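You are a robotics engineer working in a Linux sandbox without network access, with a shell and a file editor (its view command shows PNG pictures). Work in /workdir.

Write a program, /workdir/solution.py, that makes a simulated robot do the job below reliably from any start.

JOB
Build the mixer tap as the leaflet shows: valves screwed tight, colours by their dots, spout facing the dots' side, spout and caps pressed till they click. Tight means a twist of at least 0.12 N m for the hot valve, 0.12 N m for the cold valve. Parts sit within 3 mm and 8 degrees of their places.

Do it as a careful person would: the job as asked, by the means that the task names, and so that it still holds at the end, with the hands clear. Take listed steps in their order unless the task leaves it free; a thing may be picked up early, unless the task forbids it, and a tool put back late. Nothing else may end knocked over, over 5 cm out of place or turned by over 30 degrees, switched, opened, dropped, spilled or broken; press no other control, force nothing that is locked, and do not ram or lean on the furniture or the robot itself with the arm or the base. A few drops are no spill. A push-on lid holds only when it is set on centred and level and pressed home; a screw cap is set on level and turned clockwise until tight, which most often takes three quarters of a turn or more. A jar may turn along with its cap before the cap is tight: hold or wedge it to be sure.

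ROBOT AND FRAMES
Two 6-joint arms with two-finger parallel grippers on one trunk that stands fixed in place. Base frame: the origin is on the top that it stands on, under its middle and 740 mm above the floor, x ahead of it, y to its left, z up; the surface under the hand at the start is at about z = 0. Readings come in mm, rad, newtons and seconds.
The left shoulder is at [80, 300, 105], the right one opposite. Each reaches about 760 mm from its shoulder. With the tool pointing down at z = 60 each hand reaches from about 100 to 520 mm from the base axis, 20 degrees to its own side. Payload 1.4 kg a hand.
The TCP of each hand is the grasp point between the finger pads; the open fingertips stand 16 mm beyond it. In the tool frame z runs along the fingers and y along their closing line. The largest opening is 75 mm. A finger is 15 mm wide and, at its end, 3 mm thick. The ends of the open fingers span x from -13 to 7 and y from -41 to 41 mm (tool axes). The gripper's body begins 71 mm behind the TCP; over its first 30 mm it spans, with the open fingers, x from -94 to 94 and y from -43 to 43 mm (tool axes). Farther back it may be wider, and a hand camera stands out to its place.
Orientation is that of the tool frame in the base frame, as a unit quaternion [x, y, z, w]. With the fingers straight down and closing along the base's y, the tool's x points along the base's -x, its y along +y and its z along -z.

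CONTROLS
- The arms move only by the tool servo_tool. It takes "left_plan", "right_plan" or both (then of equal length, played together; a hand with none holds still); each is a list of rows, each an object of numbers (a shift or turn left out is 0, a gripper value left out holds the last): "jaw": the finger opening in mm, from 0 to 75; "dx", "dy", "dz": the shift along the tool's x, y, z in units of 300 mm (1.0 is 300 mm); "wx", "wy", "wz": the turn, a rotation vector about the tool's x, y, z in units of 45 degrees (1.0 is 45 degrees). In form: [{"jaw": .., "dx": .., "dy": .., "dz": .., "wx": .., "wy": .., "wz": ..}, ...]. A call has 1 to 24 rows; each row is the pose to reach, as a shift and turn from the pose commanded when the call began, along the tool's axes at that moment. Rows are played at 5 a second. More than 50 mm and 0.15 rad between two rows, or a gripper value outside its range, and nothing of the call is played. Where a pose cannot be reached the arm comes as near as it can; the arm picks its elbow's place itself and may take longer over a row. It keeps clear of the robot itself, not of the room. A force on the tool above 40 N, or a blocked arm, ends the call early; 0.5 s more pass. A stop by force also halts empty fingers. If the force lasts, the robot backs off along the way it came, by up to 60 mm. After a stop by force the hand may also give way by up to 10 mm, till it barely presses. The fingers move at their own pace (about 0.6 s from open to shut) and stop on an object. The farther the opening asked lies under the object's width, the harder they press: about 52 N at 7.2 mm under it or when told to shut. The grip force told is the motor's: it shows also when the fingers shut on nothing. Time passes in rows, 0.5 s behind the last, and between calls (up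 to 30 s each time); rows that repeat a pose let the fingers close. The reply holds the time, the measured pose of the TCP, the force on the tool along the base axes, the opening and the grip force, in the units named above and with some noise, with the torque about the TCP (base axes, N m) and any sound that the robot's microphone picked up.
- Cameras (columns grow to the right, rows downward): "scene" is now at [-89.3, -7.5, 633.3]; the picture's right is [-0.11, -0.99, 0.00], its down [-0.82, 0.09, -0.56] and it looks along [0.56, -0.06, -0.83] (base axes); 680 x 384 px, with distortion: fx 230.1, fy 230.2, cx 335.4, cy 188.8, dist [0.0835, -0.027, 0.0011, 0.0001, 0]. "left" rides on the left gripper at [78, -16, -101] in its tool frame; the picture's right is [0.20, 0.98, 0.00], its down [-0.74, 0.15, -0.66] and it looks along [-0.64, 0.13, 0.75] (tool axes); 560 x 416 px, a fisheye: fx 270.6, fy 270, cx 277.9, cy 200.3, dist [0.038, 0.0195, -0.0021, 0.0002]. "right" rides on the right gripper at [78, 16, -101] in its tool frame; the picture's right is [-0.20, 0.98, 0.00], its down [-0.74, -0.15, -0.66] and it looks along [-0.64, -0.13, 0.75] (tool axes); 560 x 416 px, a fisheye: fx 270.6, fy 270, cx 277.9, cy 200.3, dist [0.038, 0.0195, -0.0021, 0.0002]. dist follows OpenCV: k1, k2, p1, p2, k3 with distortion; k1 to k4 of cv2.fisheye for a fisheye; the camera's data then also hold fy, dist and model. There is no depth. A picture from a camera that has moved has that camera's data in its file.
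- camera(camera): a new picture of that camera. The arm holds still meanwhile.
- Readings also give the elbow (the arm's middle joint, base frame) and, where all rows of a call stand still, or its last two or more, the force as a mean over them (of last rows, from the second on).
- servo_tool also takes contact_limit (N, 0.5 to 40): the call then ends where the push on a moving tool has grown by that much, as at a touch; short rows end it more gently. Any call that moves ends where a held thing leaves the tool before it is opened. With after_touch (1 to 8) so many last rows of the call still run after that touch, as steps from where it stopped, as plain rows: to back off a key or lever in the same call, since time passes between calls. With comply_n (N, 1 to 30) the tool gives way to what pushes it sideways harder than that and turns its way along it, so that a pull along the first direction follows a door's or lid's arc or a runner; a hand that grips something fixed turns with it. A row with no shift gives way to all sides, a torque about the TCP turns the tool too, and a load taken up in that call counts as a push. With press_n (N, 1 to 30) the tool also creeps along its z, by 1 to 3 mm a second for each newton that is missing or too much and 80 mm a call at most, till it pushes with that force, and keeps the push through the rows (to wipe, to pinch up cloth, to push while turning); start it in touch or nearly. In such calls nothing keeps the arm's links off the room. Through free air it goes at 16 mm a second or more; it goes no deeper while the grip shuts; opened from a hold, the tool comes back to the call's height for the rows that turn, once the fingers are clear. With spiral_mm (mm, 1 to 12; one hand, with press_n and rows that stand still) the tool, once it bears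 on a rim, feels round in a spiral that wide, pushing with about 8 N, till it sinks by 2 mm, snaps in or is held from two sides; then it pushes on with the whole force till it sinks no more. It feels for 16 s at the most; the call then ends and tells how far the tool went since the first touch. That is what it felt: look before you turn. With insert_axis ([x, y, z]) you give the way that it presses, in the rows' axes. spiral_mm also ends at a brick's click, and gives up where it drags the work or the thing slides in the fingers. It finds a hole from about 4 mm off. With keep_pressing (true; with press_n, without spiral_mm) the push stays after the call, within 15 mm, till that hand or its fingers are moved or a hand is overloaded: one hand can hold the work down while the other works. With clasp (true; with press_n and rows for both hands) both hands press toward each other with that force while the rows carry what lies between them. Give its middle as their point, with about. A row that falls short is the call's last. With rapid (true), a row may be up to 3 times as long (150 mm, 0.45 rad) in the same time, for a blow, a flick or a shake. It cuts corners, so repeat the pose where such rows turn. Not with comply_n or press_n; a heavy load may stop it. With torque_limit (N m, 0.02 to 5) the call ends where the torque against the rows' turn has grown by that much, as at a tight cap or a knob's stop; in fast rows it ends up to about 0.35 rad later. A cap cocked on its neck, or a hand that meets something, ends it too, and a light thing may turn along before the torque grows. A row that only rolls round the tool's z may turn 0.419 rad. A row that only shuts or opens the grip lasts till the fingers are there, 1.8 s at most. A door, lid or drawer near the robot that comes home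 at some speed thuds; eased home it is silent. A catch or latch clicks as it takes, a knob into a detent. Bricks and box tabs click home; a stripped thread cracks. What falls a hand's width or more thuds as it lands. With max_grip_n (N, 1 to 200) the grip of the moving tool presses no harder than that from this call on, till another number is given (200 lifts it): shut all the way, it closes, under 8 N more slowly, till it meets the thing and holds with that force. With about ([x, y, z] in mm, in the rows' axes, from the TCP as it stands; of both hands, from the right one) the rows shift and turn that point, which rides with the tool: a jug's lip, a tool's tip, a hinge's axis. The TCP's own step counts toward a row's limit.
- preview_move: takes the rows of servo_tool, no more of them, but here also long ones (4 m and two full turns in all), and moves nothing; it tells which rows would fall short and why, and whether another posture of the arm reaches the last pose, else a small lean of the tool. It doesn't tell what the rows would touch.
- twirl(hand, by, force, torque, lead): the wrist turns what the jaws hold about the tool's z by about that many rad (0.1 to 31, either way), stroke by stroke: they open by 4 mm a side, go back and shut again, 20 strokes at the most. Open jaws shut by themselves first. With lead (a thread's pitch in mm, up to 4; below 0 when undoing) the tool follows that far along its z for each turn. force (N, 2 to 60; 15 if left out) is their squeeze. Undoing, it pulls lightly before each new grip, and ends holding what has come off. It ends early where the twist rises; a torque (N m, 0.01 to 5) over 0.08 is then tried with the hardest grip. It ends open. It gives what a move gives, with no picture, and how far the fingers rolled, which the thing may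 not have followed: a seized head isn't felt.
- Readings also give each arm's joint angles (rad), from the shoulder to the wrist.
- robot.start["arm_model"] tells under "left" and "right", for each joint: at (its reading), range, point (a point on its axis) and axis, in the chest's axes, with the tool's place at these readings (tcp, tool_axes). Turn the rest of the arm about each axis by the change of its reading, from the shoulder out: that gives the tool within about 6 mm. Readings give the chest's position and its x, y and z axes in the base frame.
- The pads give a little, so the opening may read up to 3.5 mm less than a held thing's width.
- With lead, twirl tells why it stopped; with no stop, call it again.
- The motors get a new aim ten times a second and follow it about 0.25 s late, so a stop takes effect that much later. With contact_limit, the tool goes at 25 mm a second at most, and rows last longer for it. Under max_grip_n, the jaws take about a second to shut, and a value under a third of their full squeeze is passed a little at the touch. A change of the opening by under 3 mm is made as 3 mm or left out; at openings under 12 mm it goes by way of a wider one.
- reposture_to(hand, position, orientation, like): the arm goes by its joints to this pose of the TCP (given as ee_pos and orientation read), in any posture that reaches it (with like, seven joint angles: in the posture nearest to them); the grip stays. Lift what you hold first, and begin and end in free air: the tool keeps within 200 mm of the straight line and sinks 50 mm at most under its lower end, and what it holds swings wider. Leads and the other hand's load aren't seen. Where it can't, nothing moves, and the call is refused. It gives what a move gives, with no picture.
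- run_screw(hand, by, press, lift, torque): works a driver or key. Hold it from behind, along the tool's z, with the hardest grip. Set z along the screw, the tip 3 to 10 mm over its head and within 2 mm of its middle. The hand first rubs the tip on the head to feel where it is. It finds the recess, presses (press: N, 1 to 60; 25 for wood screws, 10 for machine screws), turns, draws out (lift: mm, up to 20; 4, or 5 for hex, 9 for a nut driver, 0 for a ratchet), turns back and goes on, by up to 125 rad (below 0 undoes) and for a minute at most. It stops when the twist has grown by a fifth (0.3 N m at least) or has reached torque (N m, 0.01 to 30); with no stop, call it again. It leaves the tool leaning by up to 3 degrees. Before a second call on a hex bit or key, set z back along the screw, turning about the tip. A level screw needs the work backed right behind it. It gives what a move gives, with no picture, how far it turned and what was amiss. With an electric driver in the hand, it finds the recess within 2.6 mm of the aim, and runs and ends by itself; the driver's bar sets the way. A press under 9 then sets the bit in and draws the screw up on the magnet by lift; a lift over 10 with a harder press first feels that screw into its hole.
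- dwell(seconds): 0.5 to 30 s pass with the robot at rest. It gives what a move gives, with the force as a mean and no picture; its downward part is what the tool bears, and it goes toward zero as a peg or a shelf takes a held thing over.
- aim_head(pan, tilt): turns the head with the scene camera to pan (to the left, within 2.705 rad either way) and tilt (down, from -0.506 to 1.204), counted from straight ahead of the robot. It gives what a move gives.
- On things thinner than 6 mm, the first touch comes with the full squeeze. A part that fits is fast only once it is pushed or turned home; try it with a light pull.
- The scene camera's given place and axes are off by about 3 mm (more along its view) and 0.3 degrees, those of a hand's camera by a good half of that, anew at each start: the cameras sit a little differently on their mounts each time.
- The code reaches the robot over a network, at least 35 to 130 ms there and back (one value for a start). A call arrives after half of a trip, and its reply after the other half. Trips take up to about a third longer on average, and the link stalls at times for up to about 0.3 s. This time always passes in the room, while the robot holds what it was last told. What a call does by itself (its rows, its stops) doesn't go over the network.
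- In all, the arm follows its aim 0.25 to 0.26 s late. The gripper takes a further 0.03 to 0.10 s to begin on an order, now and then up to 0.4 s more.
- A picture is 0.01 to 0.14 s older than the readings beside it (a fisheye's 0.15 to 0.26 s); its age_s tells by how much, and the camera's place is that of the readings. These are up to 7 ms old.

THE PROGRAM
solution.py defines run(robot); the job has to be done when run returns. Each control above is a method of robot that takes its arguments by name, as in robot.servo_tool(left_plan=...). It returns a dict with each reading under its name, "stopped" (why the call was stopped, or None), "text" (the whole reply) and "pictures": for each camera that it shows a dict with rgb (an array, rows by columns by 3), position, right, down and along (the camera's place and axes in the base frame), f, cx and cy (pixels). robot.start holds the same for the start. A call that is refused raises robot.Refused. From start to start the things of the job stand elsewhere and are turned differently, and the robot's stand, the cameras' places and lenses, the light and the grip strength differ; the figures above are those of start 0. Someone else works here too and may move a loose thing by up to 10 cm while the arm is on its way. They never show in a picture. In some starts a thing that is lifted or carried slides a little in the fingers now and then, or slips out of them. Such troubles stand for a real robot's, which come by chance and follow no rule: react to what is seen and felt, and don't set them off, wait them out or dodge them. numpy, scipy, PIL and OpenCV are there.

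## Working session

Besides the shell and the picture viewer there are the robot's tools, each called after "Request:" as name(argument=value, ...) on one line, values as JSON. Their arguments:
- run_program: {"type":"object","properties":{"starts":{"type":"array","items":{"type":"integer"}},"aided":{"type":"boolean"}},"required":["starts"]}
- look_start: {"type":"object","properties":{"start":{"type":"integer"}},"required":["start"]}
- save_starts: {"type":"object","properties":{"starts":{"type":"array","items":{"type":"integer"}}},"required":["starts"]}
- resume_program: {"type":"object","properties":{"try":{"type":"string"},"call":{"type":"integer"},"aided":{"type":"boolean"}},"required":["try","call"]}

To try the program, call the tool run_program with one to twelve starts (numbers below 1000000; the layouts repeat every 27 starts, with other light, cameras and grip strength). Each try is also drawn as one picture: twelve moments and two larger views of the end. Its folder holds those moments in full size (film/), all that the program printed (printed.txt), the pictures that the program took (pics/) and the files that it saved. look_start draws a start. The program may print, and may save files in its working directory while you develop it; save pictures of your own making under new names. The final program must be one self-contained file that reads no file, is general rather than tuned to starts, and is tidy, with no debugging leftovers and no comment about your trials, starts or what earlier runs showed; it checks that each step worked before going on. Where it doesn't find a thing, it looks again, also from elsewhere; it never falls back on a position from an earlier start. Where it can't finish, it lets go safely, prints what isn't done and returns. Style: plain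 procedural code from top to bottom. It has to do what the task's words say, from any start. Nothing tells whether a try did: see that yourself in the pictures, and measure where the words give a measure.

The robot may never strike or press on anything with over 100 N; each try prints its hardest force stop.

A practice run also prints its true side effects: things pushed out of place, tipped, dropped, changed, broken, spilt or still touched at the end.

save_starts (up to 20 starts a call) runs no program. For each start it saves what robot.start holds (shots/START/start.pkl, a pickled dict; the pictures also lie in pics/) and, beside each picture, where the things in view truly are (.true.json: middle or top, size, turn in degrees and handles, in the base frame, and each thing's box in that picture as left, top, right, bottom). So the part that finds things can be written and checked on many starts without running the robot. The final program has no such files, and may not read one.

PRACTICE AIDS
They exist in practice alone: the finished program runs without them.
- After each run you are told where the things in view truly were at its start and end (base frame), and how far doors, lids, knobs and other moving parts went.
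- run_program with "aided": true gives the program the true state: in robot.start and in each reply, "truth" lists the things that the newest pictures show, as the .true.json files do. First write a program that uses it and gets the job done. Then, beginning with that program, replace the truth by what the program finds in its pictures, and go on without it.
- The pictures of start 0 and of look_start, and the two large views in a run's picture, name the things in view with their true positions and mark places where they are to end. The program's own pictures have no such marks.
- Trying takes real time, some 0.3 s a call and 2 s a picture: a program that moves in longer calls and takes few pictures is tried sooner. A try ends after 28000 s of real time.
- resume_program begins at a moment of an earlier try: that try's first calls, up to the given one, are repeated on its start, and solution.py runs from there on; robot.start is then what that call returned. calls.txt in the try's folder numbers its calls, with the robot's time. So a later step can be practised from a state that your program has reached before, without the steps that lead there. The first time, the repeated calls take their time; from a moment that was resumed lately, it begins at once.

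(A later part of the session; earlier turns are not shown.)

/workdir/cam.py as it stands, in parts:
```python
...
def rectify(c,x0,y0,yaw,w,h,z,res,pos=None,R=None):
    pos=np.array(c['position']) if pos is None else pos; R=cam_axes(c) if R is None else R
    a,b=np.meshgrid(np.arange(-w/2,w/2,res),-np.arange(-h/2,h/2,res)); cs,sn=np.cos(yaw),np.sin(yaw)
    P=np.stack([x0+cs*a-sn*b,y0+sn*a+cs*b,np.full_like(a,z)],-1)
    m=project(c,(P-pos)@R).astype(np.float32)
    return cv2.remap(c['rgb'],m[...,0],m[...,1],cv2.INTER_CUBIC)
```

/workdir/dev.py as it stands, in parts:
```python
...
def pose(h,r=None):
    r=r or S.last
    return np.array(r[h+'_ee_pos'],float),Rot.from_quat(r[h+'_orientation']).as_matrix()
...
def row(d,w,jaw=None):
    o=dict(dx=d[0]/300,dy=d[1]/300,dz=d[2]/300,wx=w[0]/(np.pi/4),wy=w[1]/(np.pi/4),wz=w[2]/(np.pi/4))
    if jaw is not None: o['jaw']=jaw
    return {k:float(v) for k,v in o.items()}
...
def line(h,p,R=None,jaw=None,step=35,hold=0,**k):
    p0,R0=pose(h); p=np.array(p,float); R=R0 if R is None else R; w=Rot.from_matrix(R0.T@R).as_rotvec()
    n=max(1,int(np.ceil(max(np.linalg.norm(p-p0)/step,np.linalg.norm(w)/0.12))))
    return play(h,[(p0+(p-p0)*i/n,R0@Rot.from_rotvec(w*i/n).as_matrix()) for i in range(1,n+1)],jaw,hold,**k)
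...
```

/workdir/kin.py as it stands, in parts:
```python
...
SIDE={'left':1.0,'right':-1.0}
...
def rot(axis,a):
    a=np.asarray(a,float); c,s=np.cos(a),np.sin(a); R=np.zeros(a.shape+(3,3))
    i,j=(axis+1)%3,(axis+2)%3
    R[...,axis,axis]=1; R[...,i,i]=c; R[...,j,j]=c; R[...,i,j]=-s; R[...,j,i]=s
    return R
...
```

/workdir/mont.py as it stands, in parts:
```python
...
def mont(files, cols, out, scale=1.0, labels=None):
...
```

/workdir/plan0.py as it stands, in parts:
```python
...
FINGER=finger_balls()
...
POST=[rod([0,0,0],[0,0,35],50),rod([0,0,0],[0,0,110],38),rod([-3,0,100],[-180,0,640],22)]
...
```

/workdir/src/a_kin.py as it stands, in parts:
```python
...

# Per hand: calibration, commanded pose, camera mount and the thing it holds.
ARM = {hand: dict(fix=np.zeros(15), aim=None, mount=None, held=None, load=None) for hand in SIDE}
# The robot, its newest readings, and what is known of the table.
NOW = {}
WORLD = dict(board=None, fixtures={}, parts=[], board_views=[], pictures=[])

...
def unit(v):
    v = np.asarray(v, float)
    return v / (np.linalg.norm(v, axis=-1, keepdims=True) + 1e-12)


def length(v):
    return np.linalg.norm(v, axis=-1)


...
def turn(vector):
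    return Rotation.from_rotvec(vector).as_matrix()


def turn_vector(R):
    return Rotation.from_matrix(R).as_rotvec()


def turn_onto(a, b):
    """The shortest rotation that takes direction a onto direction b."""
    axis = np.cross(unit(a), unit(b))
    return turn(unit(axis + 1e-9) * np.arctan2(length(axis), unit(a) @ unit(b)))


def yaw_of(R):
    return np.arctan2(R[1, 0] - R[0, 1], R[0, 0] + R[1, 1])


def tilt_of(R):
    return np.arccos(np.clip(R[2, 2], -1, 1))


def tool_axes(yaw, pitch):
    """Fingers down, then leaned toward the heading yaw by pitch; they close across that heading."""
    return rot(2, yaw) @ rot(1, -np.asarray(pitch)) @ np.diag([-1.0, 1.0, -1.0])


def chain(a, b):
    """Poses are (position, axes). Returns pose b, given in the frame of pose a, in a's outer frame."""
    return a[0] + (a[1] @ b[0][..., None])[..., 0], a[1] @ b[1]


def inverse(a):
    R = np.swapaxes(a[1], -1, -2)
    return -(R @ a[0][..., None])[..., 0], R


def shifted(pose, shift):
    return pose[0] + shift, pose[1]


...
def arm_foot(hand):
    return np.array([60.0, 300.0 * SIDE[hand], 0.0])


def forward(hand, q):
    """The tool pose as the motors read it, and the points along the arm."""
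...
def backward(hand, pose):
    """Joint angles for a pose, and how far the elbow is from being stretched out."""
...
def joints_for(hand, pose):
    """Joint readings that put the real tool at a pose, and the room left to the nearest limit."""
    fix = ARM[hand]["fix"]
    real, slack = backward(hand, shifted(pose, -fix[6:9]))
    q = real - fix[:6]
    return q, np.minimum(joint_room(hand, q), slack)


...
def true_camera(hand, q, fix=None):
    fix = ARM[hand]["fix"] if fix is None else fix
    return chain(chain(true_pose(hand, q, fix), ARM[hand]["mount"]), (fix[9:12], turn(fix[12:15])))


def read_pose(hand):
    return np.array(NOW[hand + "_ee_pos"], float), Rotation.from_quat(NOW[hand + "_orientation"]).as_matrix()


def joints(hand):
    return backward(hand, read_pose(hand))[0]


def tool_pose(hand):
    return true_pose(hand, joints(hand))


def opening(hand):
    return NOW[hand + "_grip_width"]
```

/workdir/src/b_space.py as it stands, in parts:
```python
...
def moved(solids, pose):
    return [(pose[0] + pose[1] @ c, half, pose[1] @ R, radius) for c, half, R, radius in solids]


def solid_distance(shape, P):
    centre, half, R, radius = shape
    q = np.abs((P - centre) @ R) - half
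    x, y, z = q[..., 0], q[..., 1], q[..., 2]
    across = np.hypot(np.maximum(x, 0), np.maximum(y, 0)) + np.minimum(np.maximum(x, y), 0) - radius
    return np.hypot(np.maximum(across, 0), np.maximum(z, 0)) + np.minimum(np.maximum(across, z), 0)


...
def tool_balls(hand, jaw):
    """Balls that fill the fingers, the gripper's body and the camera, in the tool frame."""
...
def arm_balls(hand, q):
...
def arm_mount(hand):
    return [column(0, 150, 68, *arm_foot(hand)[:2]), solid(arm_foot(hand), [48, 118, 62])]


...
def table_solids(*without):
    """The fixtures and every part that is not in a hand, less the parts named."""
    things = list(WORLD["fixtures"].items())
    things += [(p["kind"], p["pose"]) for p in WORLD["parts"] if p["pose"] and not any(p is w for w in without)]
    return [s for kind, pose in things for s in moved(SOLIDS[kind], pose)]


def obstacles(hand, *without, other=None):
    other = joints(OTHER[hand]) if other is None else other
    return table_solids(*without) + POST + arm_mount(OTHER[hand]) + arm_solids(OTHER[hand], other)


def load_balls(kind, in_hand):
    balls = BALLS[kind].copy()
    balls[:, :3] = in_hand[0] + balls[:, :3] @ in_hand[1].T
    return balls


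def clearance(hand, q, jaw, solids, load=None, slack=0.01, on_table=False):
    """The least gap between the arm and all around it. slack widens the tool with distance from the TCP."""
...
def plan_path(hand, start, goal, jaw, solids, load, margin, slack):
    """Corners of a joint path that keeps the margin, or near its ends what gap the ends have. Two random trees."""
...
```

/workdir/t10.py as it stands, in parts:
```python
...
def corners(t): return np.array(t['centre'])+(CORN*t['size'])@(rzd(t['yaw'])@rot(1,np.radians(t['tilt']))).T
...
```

```bash
cd /workdir && cat > src/c_plan.py <<'EOF'
# ------------------------------------------------------------------ choosing grasps

PAD = np.array([-3.0, 0.0, 7.0])
BACK_OFF = 45.0
YAWS = np.radians(np.arange(-180, 180, 15.0))
# How far a part is lifted when picked, and where its foot hovers before it goes in.
LIFT = {"valve": 32.0, "cover": 20.0, "handle": 20.0, "cap": 20.0, "spout": 30.0}
ENTRY_Z = {"valve": SOCKET_TOP, "cover": STEM_TOP, "handle": STEM_TOP, "cap": STEM_TOP, "spout": SOCKET_TOP}
HOVER = 7.0
SYMMETRY = {"valve": YAWS, "cover": YAWS, "cap": YAWS, "handle": YAWS[::6], "spout": np.zeros(1)}


def rate(hand, poses, jaw, solids, load=None, on_table=False):
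    """A score for each tool pose from the room in its joints and around it; far below zero where it won't do."""
    q, room = joints_for(hand, poses)
    score = np.full(room.shape, -99.0)
    reached = room > 0.012
    if reached.any():
        gap = clearance(hand, q[reached], jaw, solids, load, on_table=on_table)
        merit = 1.5 * np.sqrt(np.minimum(room[reached], 0.25) / 0.25) + 1.5 * np.sqrt(np.clip(gap / 10, 0, 1))
        score[reached] = np.where(gap > 1.0, merit - 3, -99)
    return score


def backed(poses, distance):
    return poses[0] - distance * poses[1][..., 2], poses[1]


def some(poses, index):
    return poses[0][index], poses[1][index]


def around(points, axes, floor):
    """Tool poses that have these points between the pads, as deep as the fingertips allow above the floor."""
    p = points - axes @ PAD
    lowest = p[..., 2] + np.minimum(-11 * axes[..., 2, 0], 5 * axes[..., 2, 0]) + 16 * axes[..., 2, 2]
    back = np.maximum(floor - lowest, 0) / np.maximum(-axes[..., 2, 2], 0.3)
    return p - back[..., None] * axes[..., 2], axes


def grasp_families(kind):
    """Rows of: height of the grip on the part, turns about its axis, lean, width, and how well the grip is liked."""
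    if kind == "valve":
        leans = (-75, -72, -69, -66, -63, -60, -57, -54, -51, -40, -25, -10, 0, 10, 20, 30, 40, 50, 60, 66, 69, 72, 75, 78)
        return [(27.5, YAWS, lean, 24, -abs(lean) / 100) for lean in leans]
    if kind == "cover":
        return [(6, YAWS, lean, 37, -abs(lean - 20) / 50) for lean in (-25, -15, 0, 10, 20, 30, 38, 45)]
    if kind == "cap":
        return [(4, YAWS, lean, 19, -abs(lean - 15) / 40) for lean in (-25, -15, 0, 10, 20, 30, 38, 45)]
    if kind == "handle":
        return [(8.5, YAWS[first::6], lean, width, merit - abs(lean - 20) / 50)
                for first, width, merit in ((0, 57, 0), (3, 30, -1.2)) for lean in (-25, -15, 0, 10, 20, 30, 38, 45)]
    return [(z, [yaw], lean, 18, -z / 80 - abs(abs(lean) - 60) / 60)
            for z in (48, 65, 85) for yaw in YAWS for lean in (-90, -75, -60, -45, 30, 45, 60, 75, 90)]


def picks(hand, part, pose, solids):
    """The best way to take the part at this pose, for each family of grasps that has one."""
    families = grasp_families(part["kind"])
    family = np.concatenate([[i] * len(row[1]) for i, row in enumerate(families)])
    z, lean, width, merit = np.array([[row[0], *row[2:]] for row in families])[family].T
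    axes = pose[1] @ tool_axes(np.concatenate([row[1] for row in families]), np.radians(lean))
    tools = around(pose[0] + z[:, None] * pose[1][:, 2], axes, 2.0)
    score = np.where((axes[:, 2, 2] < 0.02) & (np.abs(axes[:, 2, 1]) < 0.3), merit - 2 * np.abs(axes[:, 2, 1]), -99)
    score[joints_for(hand, shifted(tools, LIFT[part["kind"]] * UP))[1] < 0.012] = -99
    solids = solids + moved(SOLIDS[part["kind"]], pose)
    for size in set(width):
        for distance in (0, BACK_OFF, 18):
            k = np.nonzero((score > -50) & (width == size))[0]
            rating = rate(hand, backed(some(tools, k), distance), size + 18, solids, on_table=True)
            score[k] += np.where(rating < -50, -99, rating * (0.6 if distance == 0 else 0.2))
    found = []
    for i in set(family[score > -50]):
        k = np.argmax(np.where(family == i, score, -999))
        tool = some(tools, k)
        found.append(dict(hand=hand, tool=tool, in_hand=chain(inverse(tool), pose), width=width[k], score=score[k]))
    return sorted(found, key=lambda pick: -pick["score"])


def rate_places(hand, kind, in_hand, width, poses, rise, solids, on_table=False):
    """Scores for setting a held part down at these poses from the height rise, and for letting go there."""
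    tools = chain(poses, inverse(in_hand))
    score = rate(hand, shifted(tools, rise * UP), width, solids, load_balls(kind, in_hand))
    for way, share in ((tools, 0.7), (backed(tools, 25), 0.1)):
        k = score > -50
        rating = rate(hand, some(way, k), width + 12, solids, on_table=on_table)
        score[k] += np.where(rating < -50, -99, rating * share)
    return score


def seat_poses(kind, side):
    """All poses of a part at its place on the board. A valve first rests on top of its thread."""
    turns = SYMMETRY[kind]
    return chain(WORLD["board"], (np.tile([SOCKET_X[side], 0, SEAT_Z[kind] + 5 * (kind == "valve")], (len(turns), 1)), rot(2, turns)))


def best_seat(hand, kind, side, in_hand, width, solids):
    seats = seat_poses(kind, side)
    score = rate_places(hand, kind, in_hand, width, seats, ENTRY_Z[kind] + HOVER + 3 - seats[0][0, 2], solids)
    return score.max(), some(seats, score.argmax())


def direct_plan(part, pose, side, rests):
    """The best pick, with either hand, from which the part can go straight to its seat."""
    best = None
    for hand in SIDE:
        solids = obstacles(hand, part, other=rests[OTHER[hand]])
        for pick in picks(hand, part, pose, solids):
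            if best and pick["score"] < best["score"]:
                break
            score, seat = best_seat(hand, part["kind"], side, pick["in_hand"], pick["width"], solids)
            if score > -50 and (not best or score + pick["score"] > best["score"]):
                best = dict(pick, score=score + pick["score"], seat=seat)
    return best


EOF
cat > off.py <<'EOF'
import glob,json,pickle,time,sys
import numpy as np
for f in sorted(glob.glob('/workdir/src/[a-y]_*.py')): exec(compile(open(f).read(),f,'exec'))
np.set_printoptions(precision=2,suppress=True,linewidth=170)
KINDS={'valve cover':'cover','cross handle':'handle','hot valve':'valve','cold valve':'valve','index cap':'cap','spout':'spout'}
def truth_pose(t):
    R=rot(2,np.radians(t['yaw']))@rot(1,np.radians(t['tilt'])); c=np.array(t['centre'],float); k=KINDS.get(t['name'])
    if k=='spout': return c-R@[0,-44.5,80.5],R
    if k is None: return c*FLAT,R
    return c-R[:,2]*{'valve':35,'cover':13,'handle':8.5,'cap':6.25}[k],R
def truth_list(i):
    T={}
    for c in ['scene','left','right']:
        for t in json.load(open(f'/workdir/shots/{i}/pics/000_{c}.true.json'))['things']: T[(t['name'],tuple(t['centre']))]=t
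    return list(T.values())
def world_of(T):
    sp=[t for t in T if t['name']=='spout'][0]; B=rot(2,np.radians(sp['yaw'])); b=np.array(sp['centre'])*FLAT-B@[200,105,0]
    board=(b,B); F=dict(board=board,block=chain(board,(np.array([-238.,76,0]),np.eye(3))),stand=(truth_pose(sp)[0]*FLAT,B),wall=chain(board,(np.array([0,480.,0]),np.eye(3))))
    P=[]
    for t in T:
        if t['name']=='tap leaflet': F['leaflet']=truth_pose(t)
        else: P.append(dict(kind=KINDS[t['name']],side=t['name'].split()[0] if KINDS[t['name']]=='valve' else None,pose=truth_pose(t),seated=False))
    return board,F,P
def load(i):
    NOW.clear(); NOW.update(pickle.load(open(f'/workdir/shots/{i}/start.pkl','rb')))
    WORLD['board'],WORLD['fixtures'],WORLD['parts']=world_of(truth_list(i))
EOF
cat > p1.py <<'EOF'
exec(open('/workdir/off.py').read())
PARK=np.array([0,-.9,1.7,1.0,1.57,0]); rests=dict(left=PARK,right=PARK)
for i in (map(int,sys.argv[1:]) if len(sys.argv)>1 else range(27)):
    load(i); out=[]; t0=time.time()
    for kind in('valve','cover','handle','cap','spout'):
        ps=[p for p in WORLD['parts'] if p['kind']==kind]
        ps.sort(key=lambda p:(p['side']!='hot',chain(inverse(WORLD['board']),p['pose'])[0][0]))
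        for p,side in zip(ps,('hot','cold') if kind!='spout' else (None,)):
            pl=direct_plan(p,p['pose'],side,rests)
            if pl is None:
                n=[len(picks(h,p,p['pose'],obstacles(h,p,other=PARK))) for h in SIDE]; out.append(f'[{kind[:3]} {n[0]}/{n[1]}]')
            else: out.append(f"{kind[:3]}:{pl['hand'][0]}{np.degrees(np.arccos(-pl['tool'][1][2,2])):.0f}{pl['score']:+.1f}")
            s=seat_poses(kind,side); p['pose']=(s[0][0]-5*UP*(kind=='valve'),WORLD['board'][1])
    print(i,' '.join(out),round(time.time()-t0,1))
EOF
python3 p1.py
```

```text
0 [val 0/0] [val 0/0] cov:l20-0.3 cov:l20-0.3 [han 0/0] han:r20-0.2 cap:l20-0.5 cap:l20-0.5 spo:r60-1.1 0.4
1 [val 0/0] [val 0/0] cov:l20-0.3 cov:r20-0.3 han:l30-0.4 han:l20-0.2 cap:l20-0.5 cap:r30-0.7 spo:r60-1.2 0.4
2 [val 0/0] [val 0/0] cov:l20-0.3 cov:l20-0.3 han:l38-0.6 han:l20-0.2 cap:l20-0.5 cap:l20-0.5 spo:r60-1.1 0.4
3 val:l41-1.7 [val 0/0] cov:l20-0.3 cov:l45-1.0 han:l20-0.2 han:l20-0.2 cap:l30-0.7 cap:r25-1.9 spo:r60-1.1 0.4
4 [val 0/2] [val 0/0] cov:l20-0.4 cov:l20-0.3 han:r30-0.4 han:r20-0.3 cap:r30-0.7 cap:r10-0.7 spo:r45-2.1 0.5
5 [val 2/0] [val 0/0] cov:l20-0.3 cov:l20-0.3 han:l20-0.2 han:r20-0.2 cap:l45-1.1 cap:l38-0.9 spo:r60-1.2 0.4
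6 [val 0/0] [val 0/0] cov:l20-0.3 cov:l20-0.3 han:l20-0.2 han:l20-0.2 cap:l20-0.5 cap:r20-0.5 spo:r75-1.6 0.5
7 val:l41-1.7 val:l44-1.6 cov:l20-0.3 cov:l20-0.3 han:l20-0.2 han:l20-0.2 cap:l20-0.5 cap:l20-0.5 spo:r60-1.2 0.5
8 val:l37-3.6 [val 0/0] cov:r20-0.3 [cov 0/0] han:r20-0.2 han:r20-0.2 cap:r20-0.5 cap:r20-0.5 spo:r75-1.8 0.5
9 [val 0/0] [val 0/0] cov:l20-0.3 cov:l20-0.3 han:l20-0.2 han:r30-0.4 cap:l20-0.5 cap:l15-1.5 spo:r60-1.1 0.5
10 [val 0/0] val:l47-2.5 cov:r38-0.7 cov:r20-0.3 han:l20-0.2 han:l38-2.6 cap:l20-0.5 cap:l20-0.5 spo:r60-1.2 0.5
11 val:l44-1.6 [val 1/0] cov:l20-0.4 han:l20-0.2 han:l20-0.2 cap:l20-0.5 cap:l20-0.5 spo:r60-1.1 0.5
12 [val 0/0] val:r29-1.6 cov:r20-0.3 cov:r38-0.7 han:r20-0.2 han:r30-0.4 cap:r20-0.5 cap:r38-0.9 spo:r75-1.8 0.4
13 val:l47-1.5 [val 0/0] cov:l45-0.8 cov:l20-0.3 [han 0/0] han:l20-0.2 cap:l30-0.7 cap:l20-0.7 spo:r60-1.2 0.4
14 val:l16-2.6 val:l38-2.0 cov:l30-0.6 cov:r20-0.3 han:l38-0.6 han:r20-0.2 cap:l20-0.5 cap:r20-0.5 spo:r60-1.2 0.4
15 val:l47-1.5 [val 0/0] cov:l20-0.3 cov:l20-0.3 han:l30-0.4 han:l20-0.5 cap:l20-0.5 cap:l10-0.6 spo:r75-1.6 0.5
16 val:l47-1.5 [val 0/0] cov:l20-0.3 cov:r38-0.7 han:l20-0.2 han:r38-0.6 cap:r20-0.5 [cap 0/0] spo:l60-1.4 0.4
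17 [val 2/0] [val 0/0] cov:l20-0.3 cov:r20-0.3 han:l20-0.2 han:r20-0.2 cap:l38-0.9 cap:l20-0.5 spo:r75-2.0 0.4
18 [val 0/0] [val 0/0] cov:l20-0.3 cov:r20-0.3 han:l20-0.2 han:l20-0.2 cap:l45-1.1 cap:l45-1.1 spo:r60-1.2 0.4
19 [val 0/0] val:l38-1.8 cov:l20-0.3 cov:l20-0.4 han:l20-0.4 han:l20-0.2 cap:l20-0.5 cap:l20-0.5 spo:r75-1.7 0.4
20 [val 0/0] [val 0/0] cov:l20-0.3 cov:l20-0.3 han:l20-0.2 han:r20-0.2 cap:l20-0.5 cap:r20-0.5 spo:r60-1.1 0.4
21 [val 0/0] val:l38-2.1 cov:l20-0.3 cov:l20-0.3 han:l20-0.2 han:r38-0.6 cap:l20-0.5 cap:l20-0.5 spo:r75-2.1 0.4
22 val:l47-1.5 val:l29-1.6 cov:l30-0.5 cov:r20-0.3 han:l20-0.2 han:r20-0.2 cap:l30-0.7 cap:l30-0.7 spo:r60-1.2 0.5
23 [val 1/0] val:l41-1.7 cov:l20-0.3 cov:l20-0.3 han:l20-0.2 han:l20-0.2 cap:l20-0.5 cap:l20-0.5 spo:r75-1.7 0.4
24 [val 0/0] [val 0/0] cov:l20-0.3 cov:l20-0.3 han:l20-0.2 han:l20-0.4 cap:l20-0.5 cap:l20-0.5 spo:r60-1.4 0.4
25 [val 0/0] [val 0/0] cov:l20-0.3 cov:l20-0.4 han:l20-0.2 han:l20-0.2 cap:l20-0.5 cap:r20-0.5 spo:r60-1.2 0.5
26 [val 0/0] [val 0/0] cov:l20-0.3 cov:r20-0.3 han:l20-0.2 han:l20-0.3 cap:l20-0.5 cap:l10-0.6 spo:r60-1.6 0.4
```

```bash
cd /workdir && python3 - <<'EOF'
s=open('src/c_plan.py').read()
s=s.replace('''        leans = (-75, -72, -69, -66, -63, -60, -57, -54, -51, -40, -25, -10, 0, 10, 20, 30, 40, 50, 60, 66, 69, 72, 75, 78)
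        return [(27.5, YAWS, lean, 24, -abs(lean) / 100) for lean in leans]
''','''        leans = [*range(-75, -50, 3), *range(66, 80, 3), *range(-45, 61, 15), *range(-98, -80, 15), *range(98, 144, 15)]
        return [(27.5, YAWS, lean, 24, -min(abs(lean), 60) / 100) for lean in leans]
''')
s+='''def detour_plan(part, side, rests):
    """A pick and a bare spot of the table from which the part can then go straight to its seat."""
    kind, (foot, axes) = part["kind"], part["pose"]
    middle = np.array([0, 0, 30.0 * (kind == "valve")])
    spots = np.array([spot for spot in WORLD["spots"] if min(
        solid_distance(shape, spot + 10 * UP) for shape in table_solids(part) + POST) > 50])
    if kind == "valve":
        level = tool_axes(np.arctan2(*axes[1::-1, 2]), 0)[:, 0] * -np.cos(LYING) - UP * np.sin(LYING)
        axes, height = turn_onto(axes[:, 2], level) @ axes, 11.7
    else:
        height = foot[2]
    turned = np.tile(rot(2, YAWS) @ axes, (len(spots), 1, 1))
    poses = np.repeat(spots, len(YAWS), 0) + height * UP - turned @ middle, turned
    handy = {}
    for hand in SIDE:
        heading = -turned[:, :, 2] if kind == "valve" else poses[0] - arm_foot(hand)
        lean = np.radians(45 if kind == "valve" else 20)
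        room = joints_for(hand, (poses[0] + 15 * UP, tool_axes(np.arctan2(heading[:, 1], heading[:, 0]), lean)))[1]
        handy[hand] = np.clip(room, 0, 0.25) * 4
    options = []
    for hand in SIDE:
        solids = obstacles(hand, part, other=rests[OTHER[hand]])
        for pick in picks(hand, part, part["pose"], solids)[:6:2]:
            k = np.nonzero(np.maximum(*handy.values()) > 0.3)[0]
            score = pick["score"] + rate_places(hand, kind, pick["in_hand"], pick["width"], some(poses, k), 30, solids, True)
            score -= length(poses[0][k] - foot) / 600
            options += [(value, i, pick) for value, i in zip(score, k) if value > -50]
    best = None
    for hand in SIDE:
        options.sort(key=lambda option: -option[0] - handy[hand][option[1]] - RANDOM.random())
        for value, i, pick in options[:30]:
            onward = direct_plan(part, some(poses, i), side, rests)
            if onward and (not best or value + onward["score"] > best["score"]):
                best = dict(pick, score=value + onward["score"], spot=some(poses, i))
    return best


'''
s=s.replace('HOVER = 7.0\n','HOVER = 7.0\nLYING = np.radians(8)\n')
open('src/c_plan.py','w').write(s)
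s=open('off.py').read()
s+='''    g=np.stack(np.meshgrid(np.arange(-420,450,50.),np.arange(-270,250,50.),0),-1).reshape(-1,3); WORLD['spots']=WORLD['board'][0]+g@WORLD['board'][1].T
'''
open('off.py','w').write(s)
EOF
cat > p1.py <<'EOF'
exec(open('/workdir/off.py').read())
PARK=np.array([0,-.9,1.7,1.0,1.57,0]); rests=dict(left=PARK,right=PARK)
lean=lambda pl:np.degrees(np.arccos(-pl['in_hand'][1][2,2]))*np.sign(pl['in_hand'][1][0,2])*-1
for i in (map(int,sys.argv[1:]) if len(sys.argv)>1 else range(27)):
    load(i); out=[]; t0=time.time()
    for kind in('valve','cover','handle','cap','spout'):
        ps=[p for p in WORLD['parts'] if p['kind']==kind]
        ps.sort(key=lambda p:(p['side']!='hot',chain(inverse(WORLD['board']),p['pose'])[0][0]))
        for p,side in zip(ps,('hot','cold') if kind!='spout' else (None,)):
            pl=direct_plan(p,p['pose'],side,rests); s=kind[:3]+':'
            if pl is None or pl['score']<-3:
                d=detour_plan(p,side,rests)
                if d: s+=f"({d['hand'][0]}{lean(d):.0f},{length(d['spot'][0]-p['pose'][0]):.0f}mm{d['score']:+.1f})"; pl=direct_plan(p,d['spot'],side,rests)
            if pl is None:
                n=[len(picks(h,p,p['pose'],obstacles(h,p,other=PARK))) for h in SIDE]; out.append(f'[[{kind[:3]} {n[0]}/{n[1]}]]')
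            elif kind=='valve' or pl['score']<-1.5 and kind!='spout': out.append(s+f"{pl['hand'][0]}{lean(pl):.0f}{pl['score']:+.1f}")
            s=seat_poses(kind,side); p['pose']=(s[0][0]-5*UP*(kind=='valve'),WORLD['board'][1])
    print(i,' '.join(out),round(time.time()-t0,1))
EOF
python3 p1.py
```

```text
0 [[val 0/0]] val:(l-98,65mm-3.9)l-51-1.5 [[han 0/0]] 4.9
1 val:(l128,176mm-2.8)l72-1.5 val:(l98,31mm-2.5)l69-1.5 7.8
2 val:(l113,25mm-2.5)l72-1.5 [[val 0/0]] 3.8
3 val:l-57-1.7 val:(l143,161mm-3.1)l72-1.5 cap:r-25-1.9 3.1
4 val:(r-98,5mm-2.4)r-51-1.5 val:(r128,446mm-3.5)l72-1.5 7.3
5 val:(l-72,81mm-3.0)l-51-1.5 [[val 0/0]] 4.1
6 val:(l128,293mm-2.9)l72-1.5 [[val 0/0]] 3.7
7 val:l-57-1.7 val:l-54-1.6 0.4
8 val:(r113,89mm-2.6)r72-1.5 [[val 0/0]] [[cov 0/0]] 5.6
9 [[val 0/0]] val:(l98,196mm-4.3)l72-1.5 cap:l-15-1.5 4.7
10 val:(l128,132mm-2.7)l72-1.5 val:l-51-2.5 han:l38-2.6 3.8
11 val:l-54-1.6 val:(l98,60mm-2.5)l72-1.5 4.8
12 [[val 0/0]] val:r72-1.5 0.5
13 val:l-51-1.5 val:(l113,57mm-2.6)l72-1.5 [[han 0/0]] 4.6
14 val:l72-2.5 val:l-60-2.0 0.4
15 val:l-51-1.5 val:(l128,182mm-3.4)r-51-1.5 4.4
16 val:l-51-1.5 [[val 0/0]] [[cap 0/0]] 0.6
17 val:(l-75,13mm-2.5)l-51-1.5 val:(l128,121mm-2.7)r-51-1.5 8.6
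18 val:(r143,110mm-2.8)l72-1.6 [[val 0/0]] 3.1
19 [[val 0/0]] val:l-60-1.8 0.5
20 val:(l143,275mm-3.4)l72-1.5 val:(l98,27mm-2.4)l72-1.5 7.4
21 [[val 0/0]] val:l-60-2.1 0.5
22 val:l72-1.5 val:l72-1.5 0.4
23 val:(l-98,15mm-2.5)l-51-1.5 val:l-57-1.7 3.5
24 [[val 0/0]] val:(l98,59mm-2.8)l-51-1.6 3.4
25 val:(l143,179mm-3.0)r-54-1.7 [[val 0/0]] 3.1
26 [[val 0/0]] [[val 0/0]] 0.7
```

```bash
cd /workdir && cat > p2.py <<'EOF'
exec(open('/workdir/off.py').read())
import cam; from mont import mont
PARK=np.array([0,-.9,1.7,1.0,1.57,0]); ims=[]; lab=[]
for i in range(27):
    load(i)
    for p in WORLD['parts']:
        if not any(picks(h,p,p['pose'],obstacles(h,p,other=PARK)) for h in SIDE):
            c=p['pose'][0]+p['pose'][1][:,2]*35*(p['kind']=='valve'); r=min(length((c-arm_foot(h))[:2]) for h in SIDE)
            im=cam.rectify(NOW['pictures']['scene'],c[0],c[1],yaw_of(WORLD['board'][1]),200,200,15,1.0)[:,:,::-1].copy()
            g=np.stack(np.meshgrid(np.arange(-100,100.),-np.arange(-100,100.),0),-1)[:,:,0]@WORLD['board'][1].T+c*FLAT+10*UP
            D=np.min([solid_distance(s,g) for s in table_solids()+POST+arm_mount('left')+arm_mount('right')],0); im[np.abs(D)<.5]=(0,255,0)
            ims.append(im); lab.append(f"{i} {p['kind']} r{r:.0f}")
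mont(ims,7,'v/a.png',1,lab)
EOF
python3 p2.py
```

```text
(no output)
```

View /workdir/v/a.png

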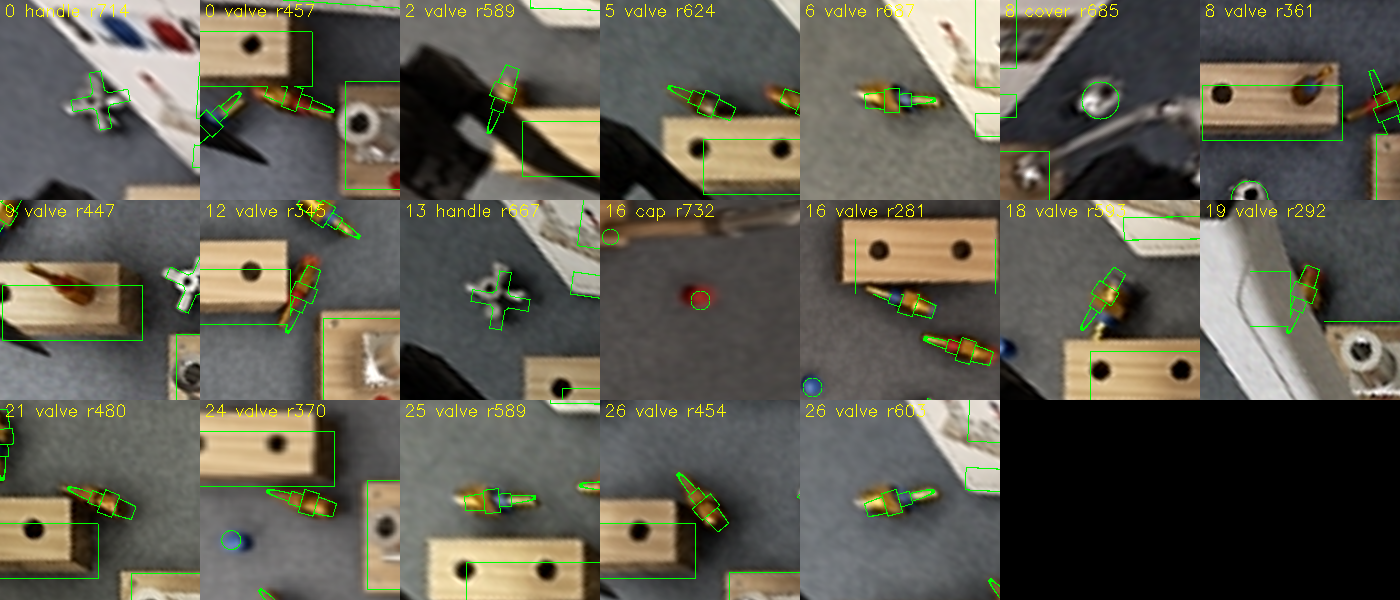

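```bash
cd /workdir && python3 - <<'EOF'
s=open('src/c_plan.py').read()
a=s.index('def grasp_families'); b=s.index('def rate_places')
s=s[:a]+'''def grasp_families(kind, rough):
    """Rows of: turns about the part's axis, height on it, lean, width, opening, skew and how well the grip is liked.

    Rough grasps serve only to shift a part on the table. A skewed one turns a lying valve as the fingers shut."""
    leans = (-25, -15, 0, 10, 20, 30, 38, 44, 47, 50, 53)
    if kind == "valve" and rough:
        return [(YAWS, z, sign * lean, width, jaw + abs(skew) / 3, skew, -abs(lean - 100) / 100 - abs(skew) / 30 - cost)
                for z, width, jaw, cost in ((27.5, 24, 42, 0), (27.5, 24, 32, 0.5), (9, 18, 32, 0.6), (52, 10, 24, 1))
                for lean in (55, 75, 98, 120, 135, 143) for sign in (-1, 1) for skew in (-45, -25, 0, 25, 45)]
    if kind == "valve":
        return [(YAWS, 27.5, lean, 24, jaw, 0, -min(abs(lean), 60) / 100 - cost) for jaw, cost in ((42, 0), (33, 0.5))
                for lean in (*range(-75, -50, 3), *range(-45, 61, 15), *range(66, 80, 3))]
    if kind == "handle":
        return [(YAWS[first::6], 8.5, lean, width, jaw, 0, -abs(lean - 20) / 50 - cost)
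                for first, width, jaw, cost in ((0, 57, 75, 0), (3, 30, 48, 1.2)) for lean in leans]
    if kind == "spout":
        return [([yaw], z, lean, 18, 36, 0, -z / 80 - abs(abs(lean) - 60) / 60)
                for z in (48, 65, 85) for yaw in YAWS for lean in (-90, -75, -60, -45, 30, 45, 60, 75, 90)]
    z, width = (6, 37) if kind == "cover" else (4, 19)
    return [(YAWS, z + high, lean, width, width + spare, 0, -abs(lean - 20) / 50 - high / 8 - (spare < 18) / 2)
            for lean in leans for spare in (18, 10) for high in (0, 8 if kind == "cover" else 3)]


def picks(hand, part, pose, solids, rough=False):
    """The best way to take the part at this pose, for each family of grasps that has one."""
    kind = part["kind"]
    families = grasp_families(kind, rough and tilt_of(pose[1]) > 0.5)
    family = np.concatenate([[i] * len(row[0]) for i, row in enumerate(families)])
    z, lean, width, jaw, skew, merit = np.array([row[1:] for row in families])[family].T
    points = pose[0] + z[:, None] * pose[1][:, 2]
    gripped = rot(2, np.radians(skew)) @ pose[1]
    axes = gripped @ tool_axes(np.concatenate([row[0] for row in families]), np.radians(lean))
    tools = around(points, axes, pose[0][2] + 22 if kind == "valve" and tilt_of(pose[1]) < 0.5 else 2.0)
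    askew = np.abs(axes[:, 2, 1])
    score = np.where((axes[:, 2, 2] < 0.02) & (askew < (0.55 if rough else 0.3)), merit - 2 * askew, -99)
    score[joints_for(hand, shifted(tools, LIFT[kind] * UP))[1] < 0.012] = -99
    solids = solids + moved(SOLIDS[kind], pose)
    for size in set(jaw):
        for distance in (0, BACK_OFF, 18):
            k = np.nonzero((score > -50) & (jaw == size))[0]
            rating = rate(hand, backed(some(tools, k), distance), size, solids, on_table=True)
            score[k] += np.where(rating < -50, -99, rating * (0.6 if distance == 0 else 0.2))
    found = []
    for i in set(family[score > -50]):
        k = np.argmax(np.where(family == i, score, -999))
        in_hand = chain(inverse(some(tools, k)), (points[k] - z[k] * gripped[k, :, 2], gripped[k]))
        found.append(dict(hand=hand, tool=some(tools, k), in_hand=in_hand, width=width[k], jaw=jaw[k], score=score[k]))
    return sorted(found, key=lambda pick: -pick["score"])


'''+s[b:]
s=s.replace('picks(hand, part, part["pose"], solids)[:6:2]','picks(hand, part, part["pose"], solids, rough=True)[:6:2]')
open('src/c_plan.py','w').write(s)
s=open('off.py').read().replace('[-238.,76,0]','[-247.,88,0]'); open('off.py','w').write(s)
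EOF
python3 p1.py
```

```text
0 val:(l-75,87mm-3.3)l72-1.5 val:(l-75,13mm-3.0)l-51-1.5 [[han 0/0]] 15.7
1 val:(l98,105mm-2.1)l72-1.5 val:(l98,31mm-1.9)l69-1.5 13.8
2 val:(l98,43mm-2.0)l72-1.5 val:(l-55,82mm-4.1)l-51-1.5 14.4
3 val:l-57-1.7 val:(l-120,171mm-3.1)l72-1.5 cap:r-25-1.8 5.3
4 val:(r-98,5mm-1.9)r-51-1.5 [[val 0/0]] 6.1
5 val:(l-55,127mm-4.2)l-51-1.5 val:(l143,322mm-4.7)l72-1.5 11.9
6 val:(l120,191mm-2.5)l72-1.5 [[val 0/0]] 5.8
7 val:l-57-1.7 val:l-54-1.6 0.8
8 val:l72-2.4 val:r15-0.9 [[cov 0/0]] 1.0
9 val:l15-0.9 val:(l98,201mm-3.8)l72-1.5 7.2
10 val:(l120,82mm-2.3)l72-1.5 val:(l-75,138mm-2.6)l72-1.5 han:l38-2.6 14.3
11 val:l-54-1.6 val:l72-2.9 0.8
12 val:(r-98,116mm-2.6)l72-1.5 val:r72-1.5 6.4
13 val:l-51-1.5 val:(l120,36mm-2.2)l72-1.5 [[han 0/0]] 6.9
14 val:l72-2.5 val:l-60-1.8 0.9
15 val:l-51-1.6 [[val 0/0]] 1.2
16 val:l-51-1.5 val:(r-98,133mm-2.8)r72-1.5 [[cap 0/0]] 8.0
17 val:(l-75,12mm-2.2)l-51-1.5 val:(l135,121mm-2.4)r-51-1.5 15.0
18 val:(r135,110mm-2.5)l72-1.6 val:(l-55,139mm-3.4)l72-1.5 15.1
19 val:(l-98,33mm-2.5)l-51-1.5 val:l-60-1.8 5.3
20 val:(l135,275mm-3.6)l72-1.5 val:(l98,27mm-1.9)l72-1.5 12.5
21 val:(l120,10mm-2.8)r-51-1.5 val:l-60-1.9 6.4
22 val:l72-1.5 val:l72-1.5 0.8
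23 val:(l-98,18mm-1.9)l66-1.5 val:l-57-2.2 5.5
24 val:(l98,120mm-2.7)l-51-1.5 val:(l98,30mm-2.2)l-51-1.7 11.3
25 val:(l-120,303mm-2.8)l72-1.5 val:l-51-2.9 6.4
26 val:(l120,115mm-3.1)l72-1.5 val:(l-55,37mm-4.1)l-51-1.6 12.6
```

```bash
cd /workdir && cat > src/d_move.py <<'EOF'
# ------------------------------------------------------------------ moving

PARK = np.array([0.0, -0.9, 1.7, 1.0, np.pi / 2, 0.0])


def call(name, **arguments):
    reply = getattr(NOW["robot"], name)(**arguments)
    NOW.update(reply)
    return reply


def send(hand, readings, jaw=None, fresh=False, **options):
    """Plays poses given as the motors would read them. True if no row was stopped or fell short.

    In free air a fresh start from the measured pose takes out the droop; in touch the command is followed on."""
    arm = ARM[hand]
    if fresh or arm["aim"] is None:
        arm["aim"] = read_pose(hand)
    for first in range(0, len(readings), 24):
        rows = []
        for pose in readings[first:first + 24]:
            shift, R = chain(inverse(arm["aim"]), pose)
            values = np.r_[shift / 300, turn_vector(R) / (np.pi / 4)]
            rows.append(dict(zip(("dx", "dy", "dz", "wx", "wy", "wz"), values.tolist())))
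            if jaw is not None:
                rows[-1]["jaw"] = float(np.clip(jaw, 0, 75))
        reply = call("servo_tool", **{hand + "_plan": rows}, **options)
        NOW["heard"] = NOW.get("heard", "") + reply["text"]
        if reply["stopped"] or "out of reach" in reply["text"]:
            arm["aim"] = None
            return False
        arm["aim"] = pose
    return True


def as_read(hand, pose):
    return forward(hand, joints_for(hand, pose)[0])[0]


def between(a, b, step, hold):
    """Poses on the straight way from a to b, with b repeated."""
    vector = turn_vector(a[1].T @ b[1])
    count = int(max(length(b[0] - a[0]) / step, length(vector) / 0.1)) + 1
    shares = np.r_[np.arange(1, count + 1) / count, np.ones(hold)]
    return [(a[0] + t * (b[0] - a[0]), a[1] @ turn(t * vector)) for t in shares]


def slide(hand, pose, step=12.0, hold=2, jaw=None, fresh=False, **options):
    """Takes the real tool to a pose in a straight line."""
    start = read_pose(hand) if fresh or ARM[hand]["aim"] is None else ARM[hand]["aim"]
    return send(hand, between(start, as_read(hand, pose), step, hold), jaw, fresh, **options)


def settle(hand, pose, within=0.5):
    """Moves to a near pose in free air, and again while the soft joints leave the tool off it."""
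    for _ in range(3):
        if not slide(hand, pose, fresh=True):
            return False
        if length(tool_pose(hand)[0] - pose[0]) < within:
            break
    return True


def follow(hand, corners, jaw=None):
    readings = []
    for a, b in zip(corners, corners[1:]):
        for count in range(1, 400):
            P, R = forward(hand, a + np.linspace(0, 1, count + 1)[:, None] * (b - a))[0]
            if length(np.diff(P, axis=0)).max() < 32 and length(turn_vector(R[:-1].transpose(0, 2, 1) @ R[1:])).max() < 0.11:
                break
        readings += list(zip(P[1:], R[1:])) + [(P[-1], R[-1])]
    return send(hand, readings + readings[-1:], jaw, fresh=True)


def travel(hand, goal, jaw=None):
    """Takes the arm to these joint readings by a way that is clear of everything. False if it didn't get there."""
    arm = ARM[hand]
    held = arm["held"]
    load = held and load_balls(held["kind"], held["in_hand"])
    margin, slack = (20, 0.02) if arm["calibrated"] else (35, 0.08)
    for share in (1, 1, 0.5):
        start = joints(hand)
        path = plan_path(hand, start, goal, max(jaw or 0, opening(hand)), obstacles(hand), load, margin * share, slack)
        if path and follow(hand, path, jaw):
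            return True
        if path and NOW["stopped"] and "out of reach" not in NOW["text"]:
            return False
    arm["barred"].append(goal)
    return False


def reach(hand, pose, jaw=None):
    q, room = joints_for(hand, pose)
    return room > 0 and travel(hand, q, jaw)


def set_jaw(hand, jaw, force=200):
    call("servo_tool", **{hand + "_plan": [{"jaw": float(np.clip(jaw, 0, 75))}] * 3}, max_grip_n=force)
    return opening(hand)


def park(hand):
    return length((joints(hand) - PARK) * LEVERS) < 40 or travel(hand, PARK)


def raise_arm(hand):
    """Swings the arm up and back from where it starts: this needs no knowledge of the table."""
    start = joints(hand)
    lifted = np.r_[start[0], start[1] - 0.7, start[2:]]
    follow(hand, [start, lifted, np.r_[start[0], PARK[1:]]])


EOF
python3 - <<'EOF'
s=open('/workdir/src/a_kin.py').read()
s=s.replace('''ARM = {hand: dict(fix=np.zeros(15), aim=None, mount=None, held=None, load=None) for hand in SIDE}''','''ARM = {hand: dict(fix=np.zeros(15), calibrated=False, aim=None, mount=None, held=None, barred=[]) for hand in SIDE}''')
s=s.replace('# Per hand: calibration, commanded pose, camera mount and the thing it holds.','# Per hand: calibration, commanded pose, camera mount, the part it holds and postures it could not get to.')
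s=s.replace('WORLD = dict(board=None, fixtures={}, parts=[], board_views=[], pictures=[])','WORLD = dict(board=None, board_guess=None, fixtures={}, parts=[], spots=[], board_views=[])')
open('/workdir/src/a_kin.py','w').write(s)
s=open('/workdir/src/c_plan.py').read()
s=s.replace('''    reached = room > 0.012
''','''    reached = room > 0.012
    for barred in ARM[hand]["barred"]:
        reached &= length((q - barred) * LEVERS) > 45
''')
open('/workdir/src/c_plan.py','w').write(s)
import pickle,numpy as np
r=pickle.load(open('/workdir/shots/22/start.pkl','rb'))
print({k:(v if k!='rgb' else v.shape) for k,v in r['pictures']['left'].items()}); print([k for k in r])
L,S=pickle.load(open('/workdir/runs/005_start0/log.pkl','rb')); print([(i,s['tag']) for i,s in enumerate(S)])
EOF
```

```text
{'position': array([147.5, 595.1, 213.8]), 'right': array([-0.2051,  0.9787,  0.0061]), 'down': array([0.7401, 0.151 , 0.6553]), 'along': array([ 0.6405,  0.1389, -0.7553]), 'f': 270.6, 'cx': 277.9, 'cy': 200.3, 'fy': 270.0, 'dist': array([ 0.038 ,  0.0195, -0.0021,  0.0002]), 'model': 'fisheye', 'age_s': 0.203, 'rgb': (416, 560, 3)}
['stopped', 'text', 't', 'left_ee_pos', 'left_orientation', 'left_ft_force', 'left_moment', 'left_grip_width', 'left_finger_force', 'left_joint angles', 'left_elbow', 'right_ee_pos', 'right_orientation', 'right_ft_force', 'right_moment', 'right_grip_width', 'right_finger_force', 'right_joint angles', 'right_elbow', 'chest position', 'chest axes', 'head pan, tilt', 'pictures', 'arm_model']
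[(0, 'board'), (1, 'board'), (2, 'board'), (3, 'board'), (4, 'board'), (5, 'board'), (6, 'board'), (7, 'board'), (8, 'valves'), (9, 'cap'), (10, 'cap'), (11, 'cover'), (12, 'cover'), (13, 'handle'), (14, 'handle'), (15, 'handle'), (16, 'spout'), (17, 'spout'), (18, 'spout'), (19, 'spout'), (20, '')]
```

```bash
cd /workdir && cat > src/e_picture.py <<'EOF'
# ------------------------------------------------------------------ pictures

def project(picture, P):
    """Pixels of points given in the base frame."""
    x, y, z = np.moveaxis((P - picture["eye"]) @ picture["axes"], -1, 0)
    k = picture["dist"]
    if picture["model"] == "fisheye":
        r = np.hypot(x, y) + 1e-9
        angle = np.arctan2(r, z)
        a2 = np.minimum(angle, 1.5) ** 2
        scale = angle * (1 + a2 * (k[0] + a2 * (k[1] + a2 * (k[2] + a2 * k[3])))) / r
        u, v = x * scale, y * scale
    else:
        x, y = x / np.maximum(z, 1), y / np.maximum(z, 1)
        r2 = np.minimum(x * x + y * y, 3.5)
        scale = 1 + r2 * (k[0] + r2 * (k[1] + r2 * k[4]))
        u = x * scale + 2 * k[2] * x * y + k[3] * (r2 + 2 * x * x)
        v = y * scale + k[2] * (r2 + 2 * y * y) + 2 * k[3] * x * y
    return np.stack([picture["cx"] + picture["f"] * u, picture["cy"] + picture["fy"] * v], -1)


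def sample(image, uv, how=cv2.INTER_LINEAR):
    """The image's values at these pixels; zero outside it."""
    flat = np.clip(uv, -50, 2000).reshape(-1, 2).astype(np.float32)
    values = cv2.remap(image, np.resize(flat, (len(flat) // 1024 + 1, 1024, 2)), None, how)
    return values.reshape((-1,) + image.shape[2:])[:len(flat)].reshape(uv.shape[:-1] + image.shape[2:])


def usable(picture, uv):
    return sample(picture["open"], uv, cv2.INTER_NEAREST) > 0


def hidden(eye, P, solids, start=2.5):
    """Which points have a solid between them and the eye."""
    span = length(eye - P)
    rays, hit = unit(eye - P), np.zeros(len(P), bool)
    for shape in solids:
        size = length(shape[1] + shape[3] * FLAT)
        t = ((shape[0] - P) * rays).sum(-1)
        k = np.nonzero(~hit & (length(P + t[:, None] * rays - shape[0]) < size) & (t > -size))[0]
        t = np.maximum(t[k] - size, start)
        for _ in range(14):
            if not len(k):
                break
            gap = solid_distance(shape, P[k] + t[:, None] * rays[k])
            hit[k[(gap < 0.05) & (t < span[k])]] = True
            going = (gap >= 0.05) & (gap < 3 * size)
            k, t = k[going], (t + 1.1 * gap + 0.3)[going]
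    return hit


def cover_up(picture, balls):
    """Takes the hull of these balls out of the picture's usable area."""
    spokes = unit(np.array([(x, y, z) for x in (-1, 0, 1) for y in (-1, 0, 1) for z in (-1, 0, 1)]))
    P = (balls[:, None, :3] + balls[:, None, 3:] * spokes).reshape(-1, 3)
    P = P[unit(P - picture["eye"]) @ picture["axes"][:, 2] > 0.2]
    if len(P) > 2:
        cv2.fillConvexPoly(picture["open"], cv2.convexHull(np.round(project(picture, P)).astype(np.int32)), 0)


def place_camera(picture):
    """Sets a hand camera's place from the newest calibration."""
    if picture["camera"] in SIDE:
        picture["eye"], picture["axes"] = true_camera(picture["camera"], picture["q"])


def develop(camera, data):
    """A picture with the robot masked out and the table's colour turned to (1, 1, 1)."""
    given = np.array(data["position"], float), turn(turn_vector(np.array([data["right"], data["down"], data["along"]]).T))
    picture = dict(data, camera=camera, eye=given[0], axes=given[1])
    rgb = data["rgb"].astype(np.float32)
    picture["open"] = np.zeros(rgb.shape[:2], np.uint8)
    picture["open"][2:-2, 2:-2] = 1
    if camera in SIDE:
        rows, columns = np.indices(rgb.shape[:2])
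        picture["open"][np.hypot(columns - data["cx"], rows - data["cy"]) > 292] = 0
        picture["q"] = backward(camera, chain(given, inverse(ARM[camera]["mount"])))[0]
        balls, count = tool_balls(camera, opening(camera)) + [0, 0, 0, 1.5], len(FINGER)
        tool = chain(given, inverse(ARM[camera]["mount"]))
        balls[:, :3] = tool[0] + balls[:, :3] @ tool[1].T
        for group in (balls[:count], balls[count:2 * count], balls[2 * count:2 * count + 21]):
            cover_up(picture, group)
        place_camera(picture)
    for hand in set(SIDE) - {camera}:
        (p, R), arm = arm_balls(hand, joints(hand))
        links = np.c_[np.vstack([arm_foot(hand) + 30 * UP, arm]), np.r_[45, ARM_RADII]]
        for i in range(len(links) - 1):
            cover_up(picture, links[i:i + 2])
        balls = tool_balls(hand, opening(hand)) + [0, 0, 0, 6]
        cover_up(picture, np.c_[p + balls[:, :3] @ R.T, balls[:, 3]])
    ground = np.stack(np.meshgrid(np.arange(0, 700, 12.0), np.arange(-600, 600, 12.0), 0), -1).reshape(-1, 3)
    ground = ground[length(ground - (WORLD["board"] or (ground.mean(0),))[0]) < 420]
    ground = ground[usable(picture, project(picture, ground))]
    colours = sample(cv2.blur(rgb, (3, 3)), project(picture, ground[~hidden(picture["eye"], ground, table_solids())]))
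    colours = colours if len(colours) > 30 else rgb[picture["open"] > 0]
    level = colours.sum(1)
    low, high = np.percentile(level, [15, 65])
    image = cv2.GaussianBlur(rgb / (np.median(colours[(level >= low) & (level <= high)], 0) + 2), (0, 0), 0.7)
    total = image.sum(2) + 0.35
    picture.update(image=image, warm=(image[..., 0] - image[..., 2]) / total, red=(image[..., 0] - image[..., 1]) / total)
    return picture


def photograph(camera):
    return develop(camera, call("camera", camera=camera)["pictures"][camera])


def note_mounts(start):
    for hand in SIDE:
        data = start["pictures"][hand]
        axes = turn(turn_vector(np.array([data["right"], data["down"], data["along"]]).T))
        ARM[hand]["mount"] = chain(inverse(read_pose(hand)), (np.array(data["position"], float), axes))


EOF
cat > p3.py <<'EOF'
exec(open('/workdir/off.py').read())
from collections import defaultdict
S=defaultdict(list); from mont import mont; ims=[]
for i in range(30):
    load(i); note_mounts(NOW); W=dict(WORLD); WORLD.update(board=None,fixtures={},parts=[])
    pic=develop('scene',NOW['pictures']['scene']); WORLD.update(W)
    F=np.dstack([pic['warm'],pic['red'],pic['image'].mean(2)])
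    for t in json.load(open(f'shots/{i}/pics/000_scene.true.json'))['things']:
        l,u,r,d=t['box']; B=F[u:d+1,l:r+1][pic['open'][u:d+1,l:r+1]>0]
        if len(B)<10: continue
        n=t['name']
        if n=='index cap': k=np.abs(B[:,0]).argmax(); S['red' if B[k,0]>0 else 'blue'].append(B[k])
        elif n in('hot valve','cold valve'): S['brass'].append(B[np.argsort(-B[:,0])[len(B)//8]]); S[n].append(B[(B[:,1]-B[:,0]*.3).argmax()] if n[0]=='h' else B[B[:,0].argmin()])
        elif n=='tap leaflet': S[n].append(B[np.argsort(-B[:,2])[len(B)//8]])
        else: S[n].append(B[np.argsort(-B[:,2])[len(B)//6]])
    def at(name,P):
        uv=project(pic,WORLD['board'][0]+np.array(P)@WORLD['board'][1].T); S[name]+=list(sample(F,uv)[usable(pic,uv)])
    at('wood',[[x,-41,15] for x in(-40,-20,0,20,40)]); at('table',[[x,y,0] for x in(-300,-200,-100,0,100,200) for y in(-100,-200)])
    if i in(0,4,8,16,19,25): ims.append(np.clip(pic['image'][...,::-1]*90,0,255).astype(np.uint8)//(2-pic['open'][...,None]))
for k,v in S.items(): print(f'{k:14s}',len(v),*[n+str(np.percentile(np.array(v)[:,j],[3,20,50,80,97]).round(2)) for j,n in enumerate(('warm','red','lum'))])
mont(ims,3,'v/a.png',.75,(0,4,8,16,19,25))
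EOF
python3 p3.py
```

```text
Traceback (most recent call last):
  File "/workdir/p3.py", line 9, in <module>
    l,u,r,d=t['box']; B=F[u:d+1,l:r+1][pic['open'][u:d+1,l:r+1]>0]
            ~^^^^^^^
KeyError: 'box'
```

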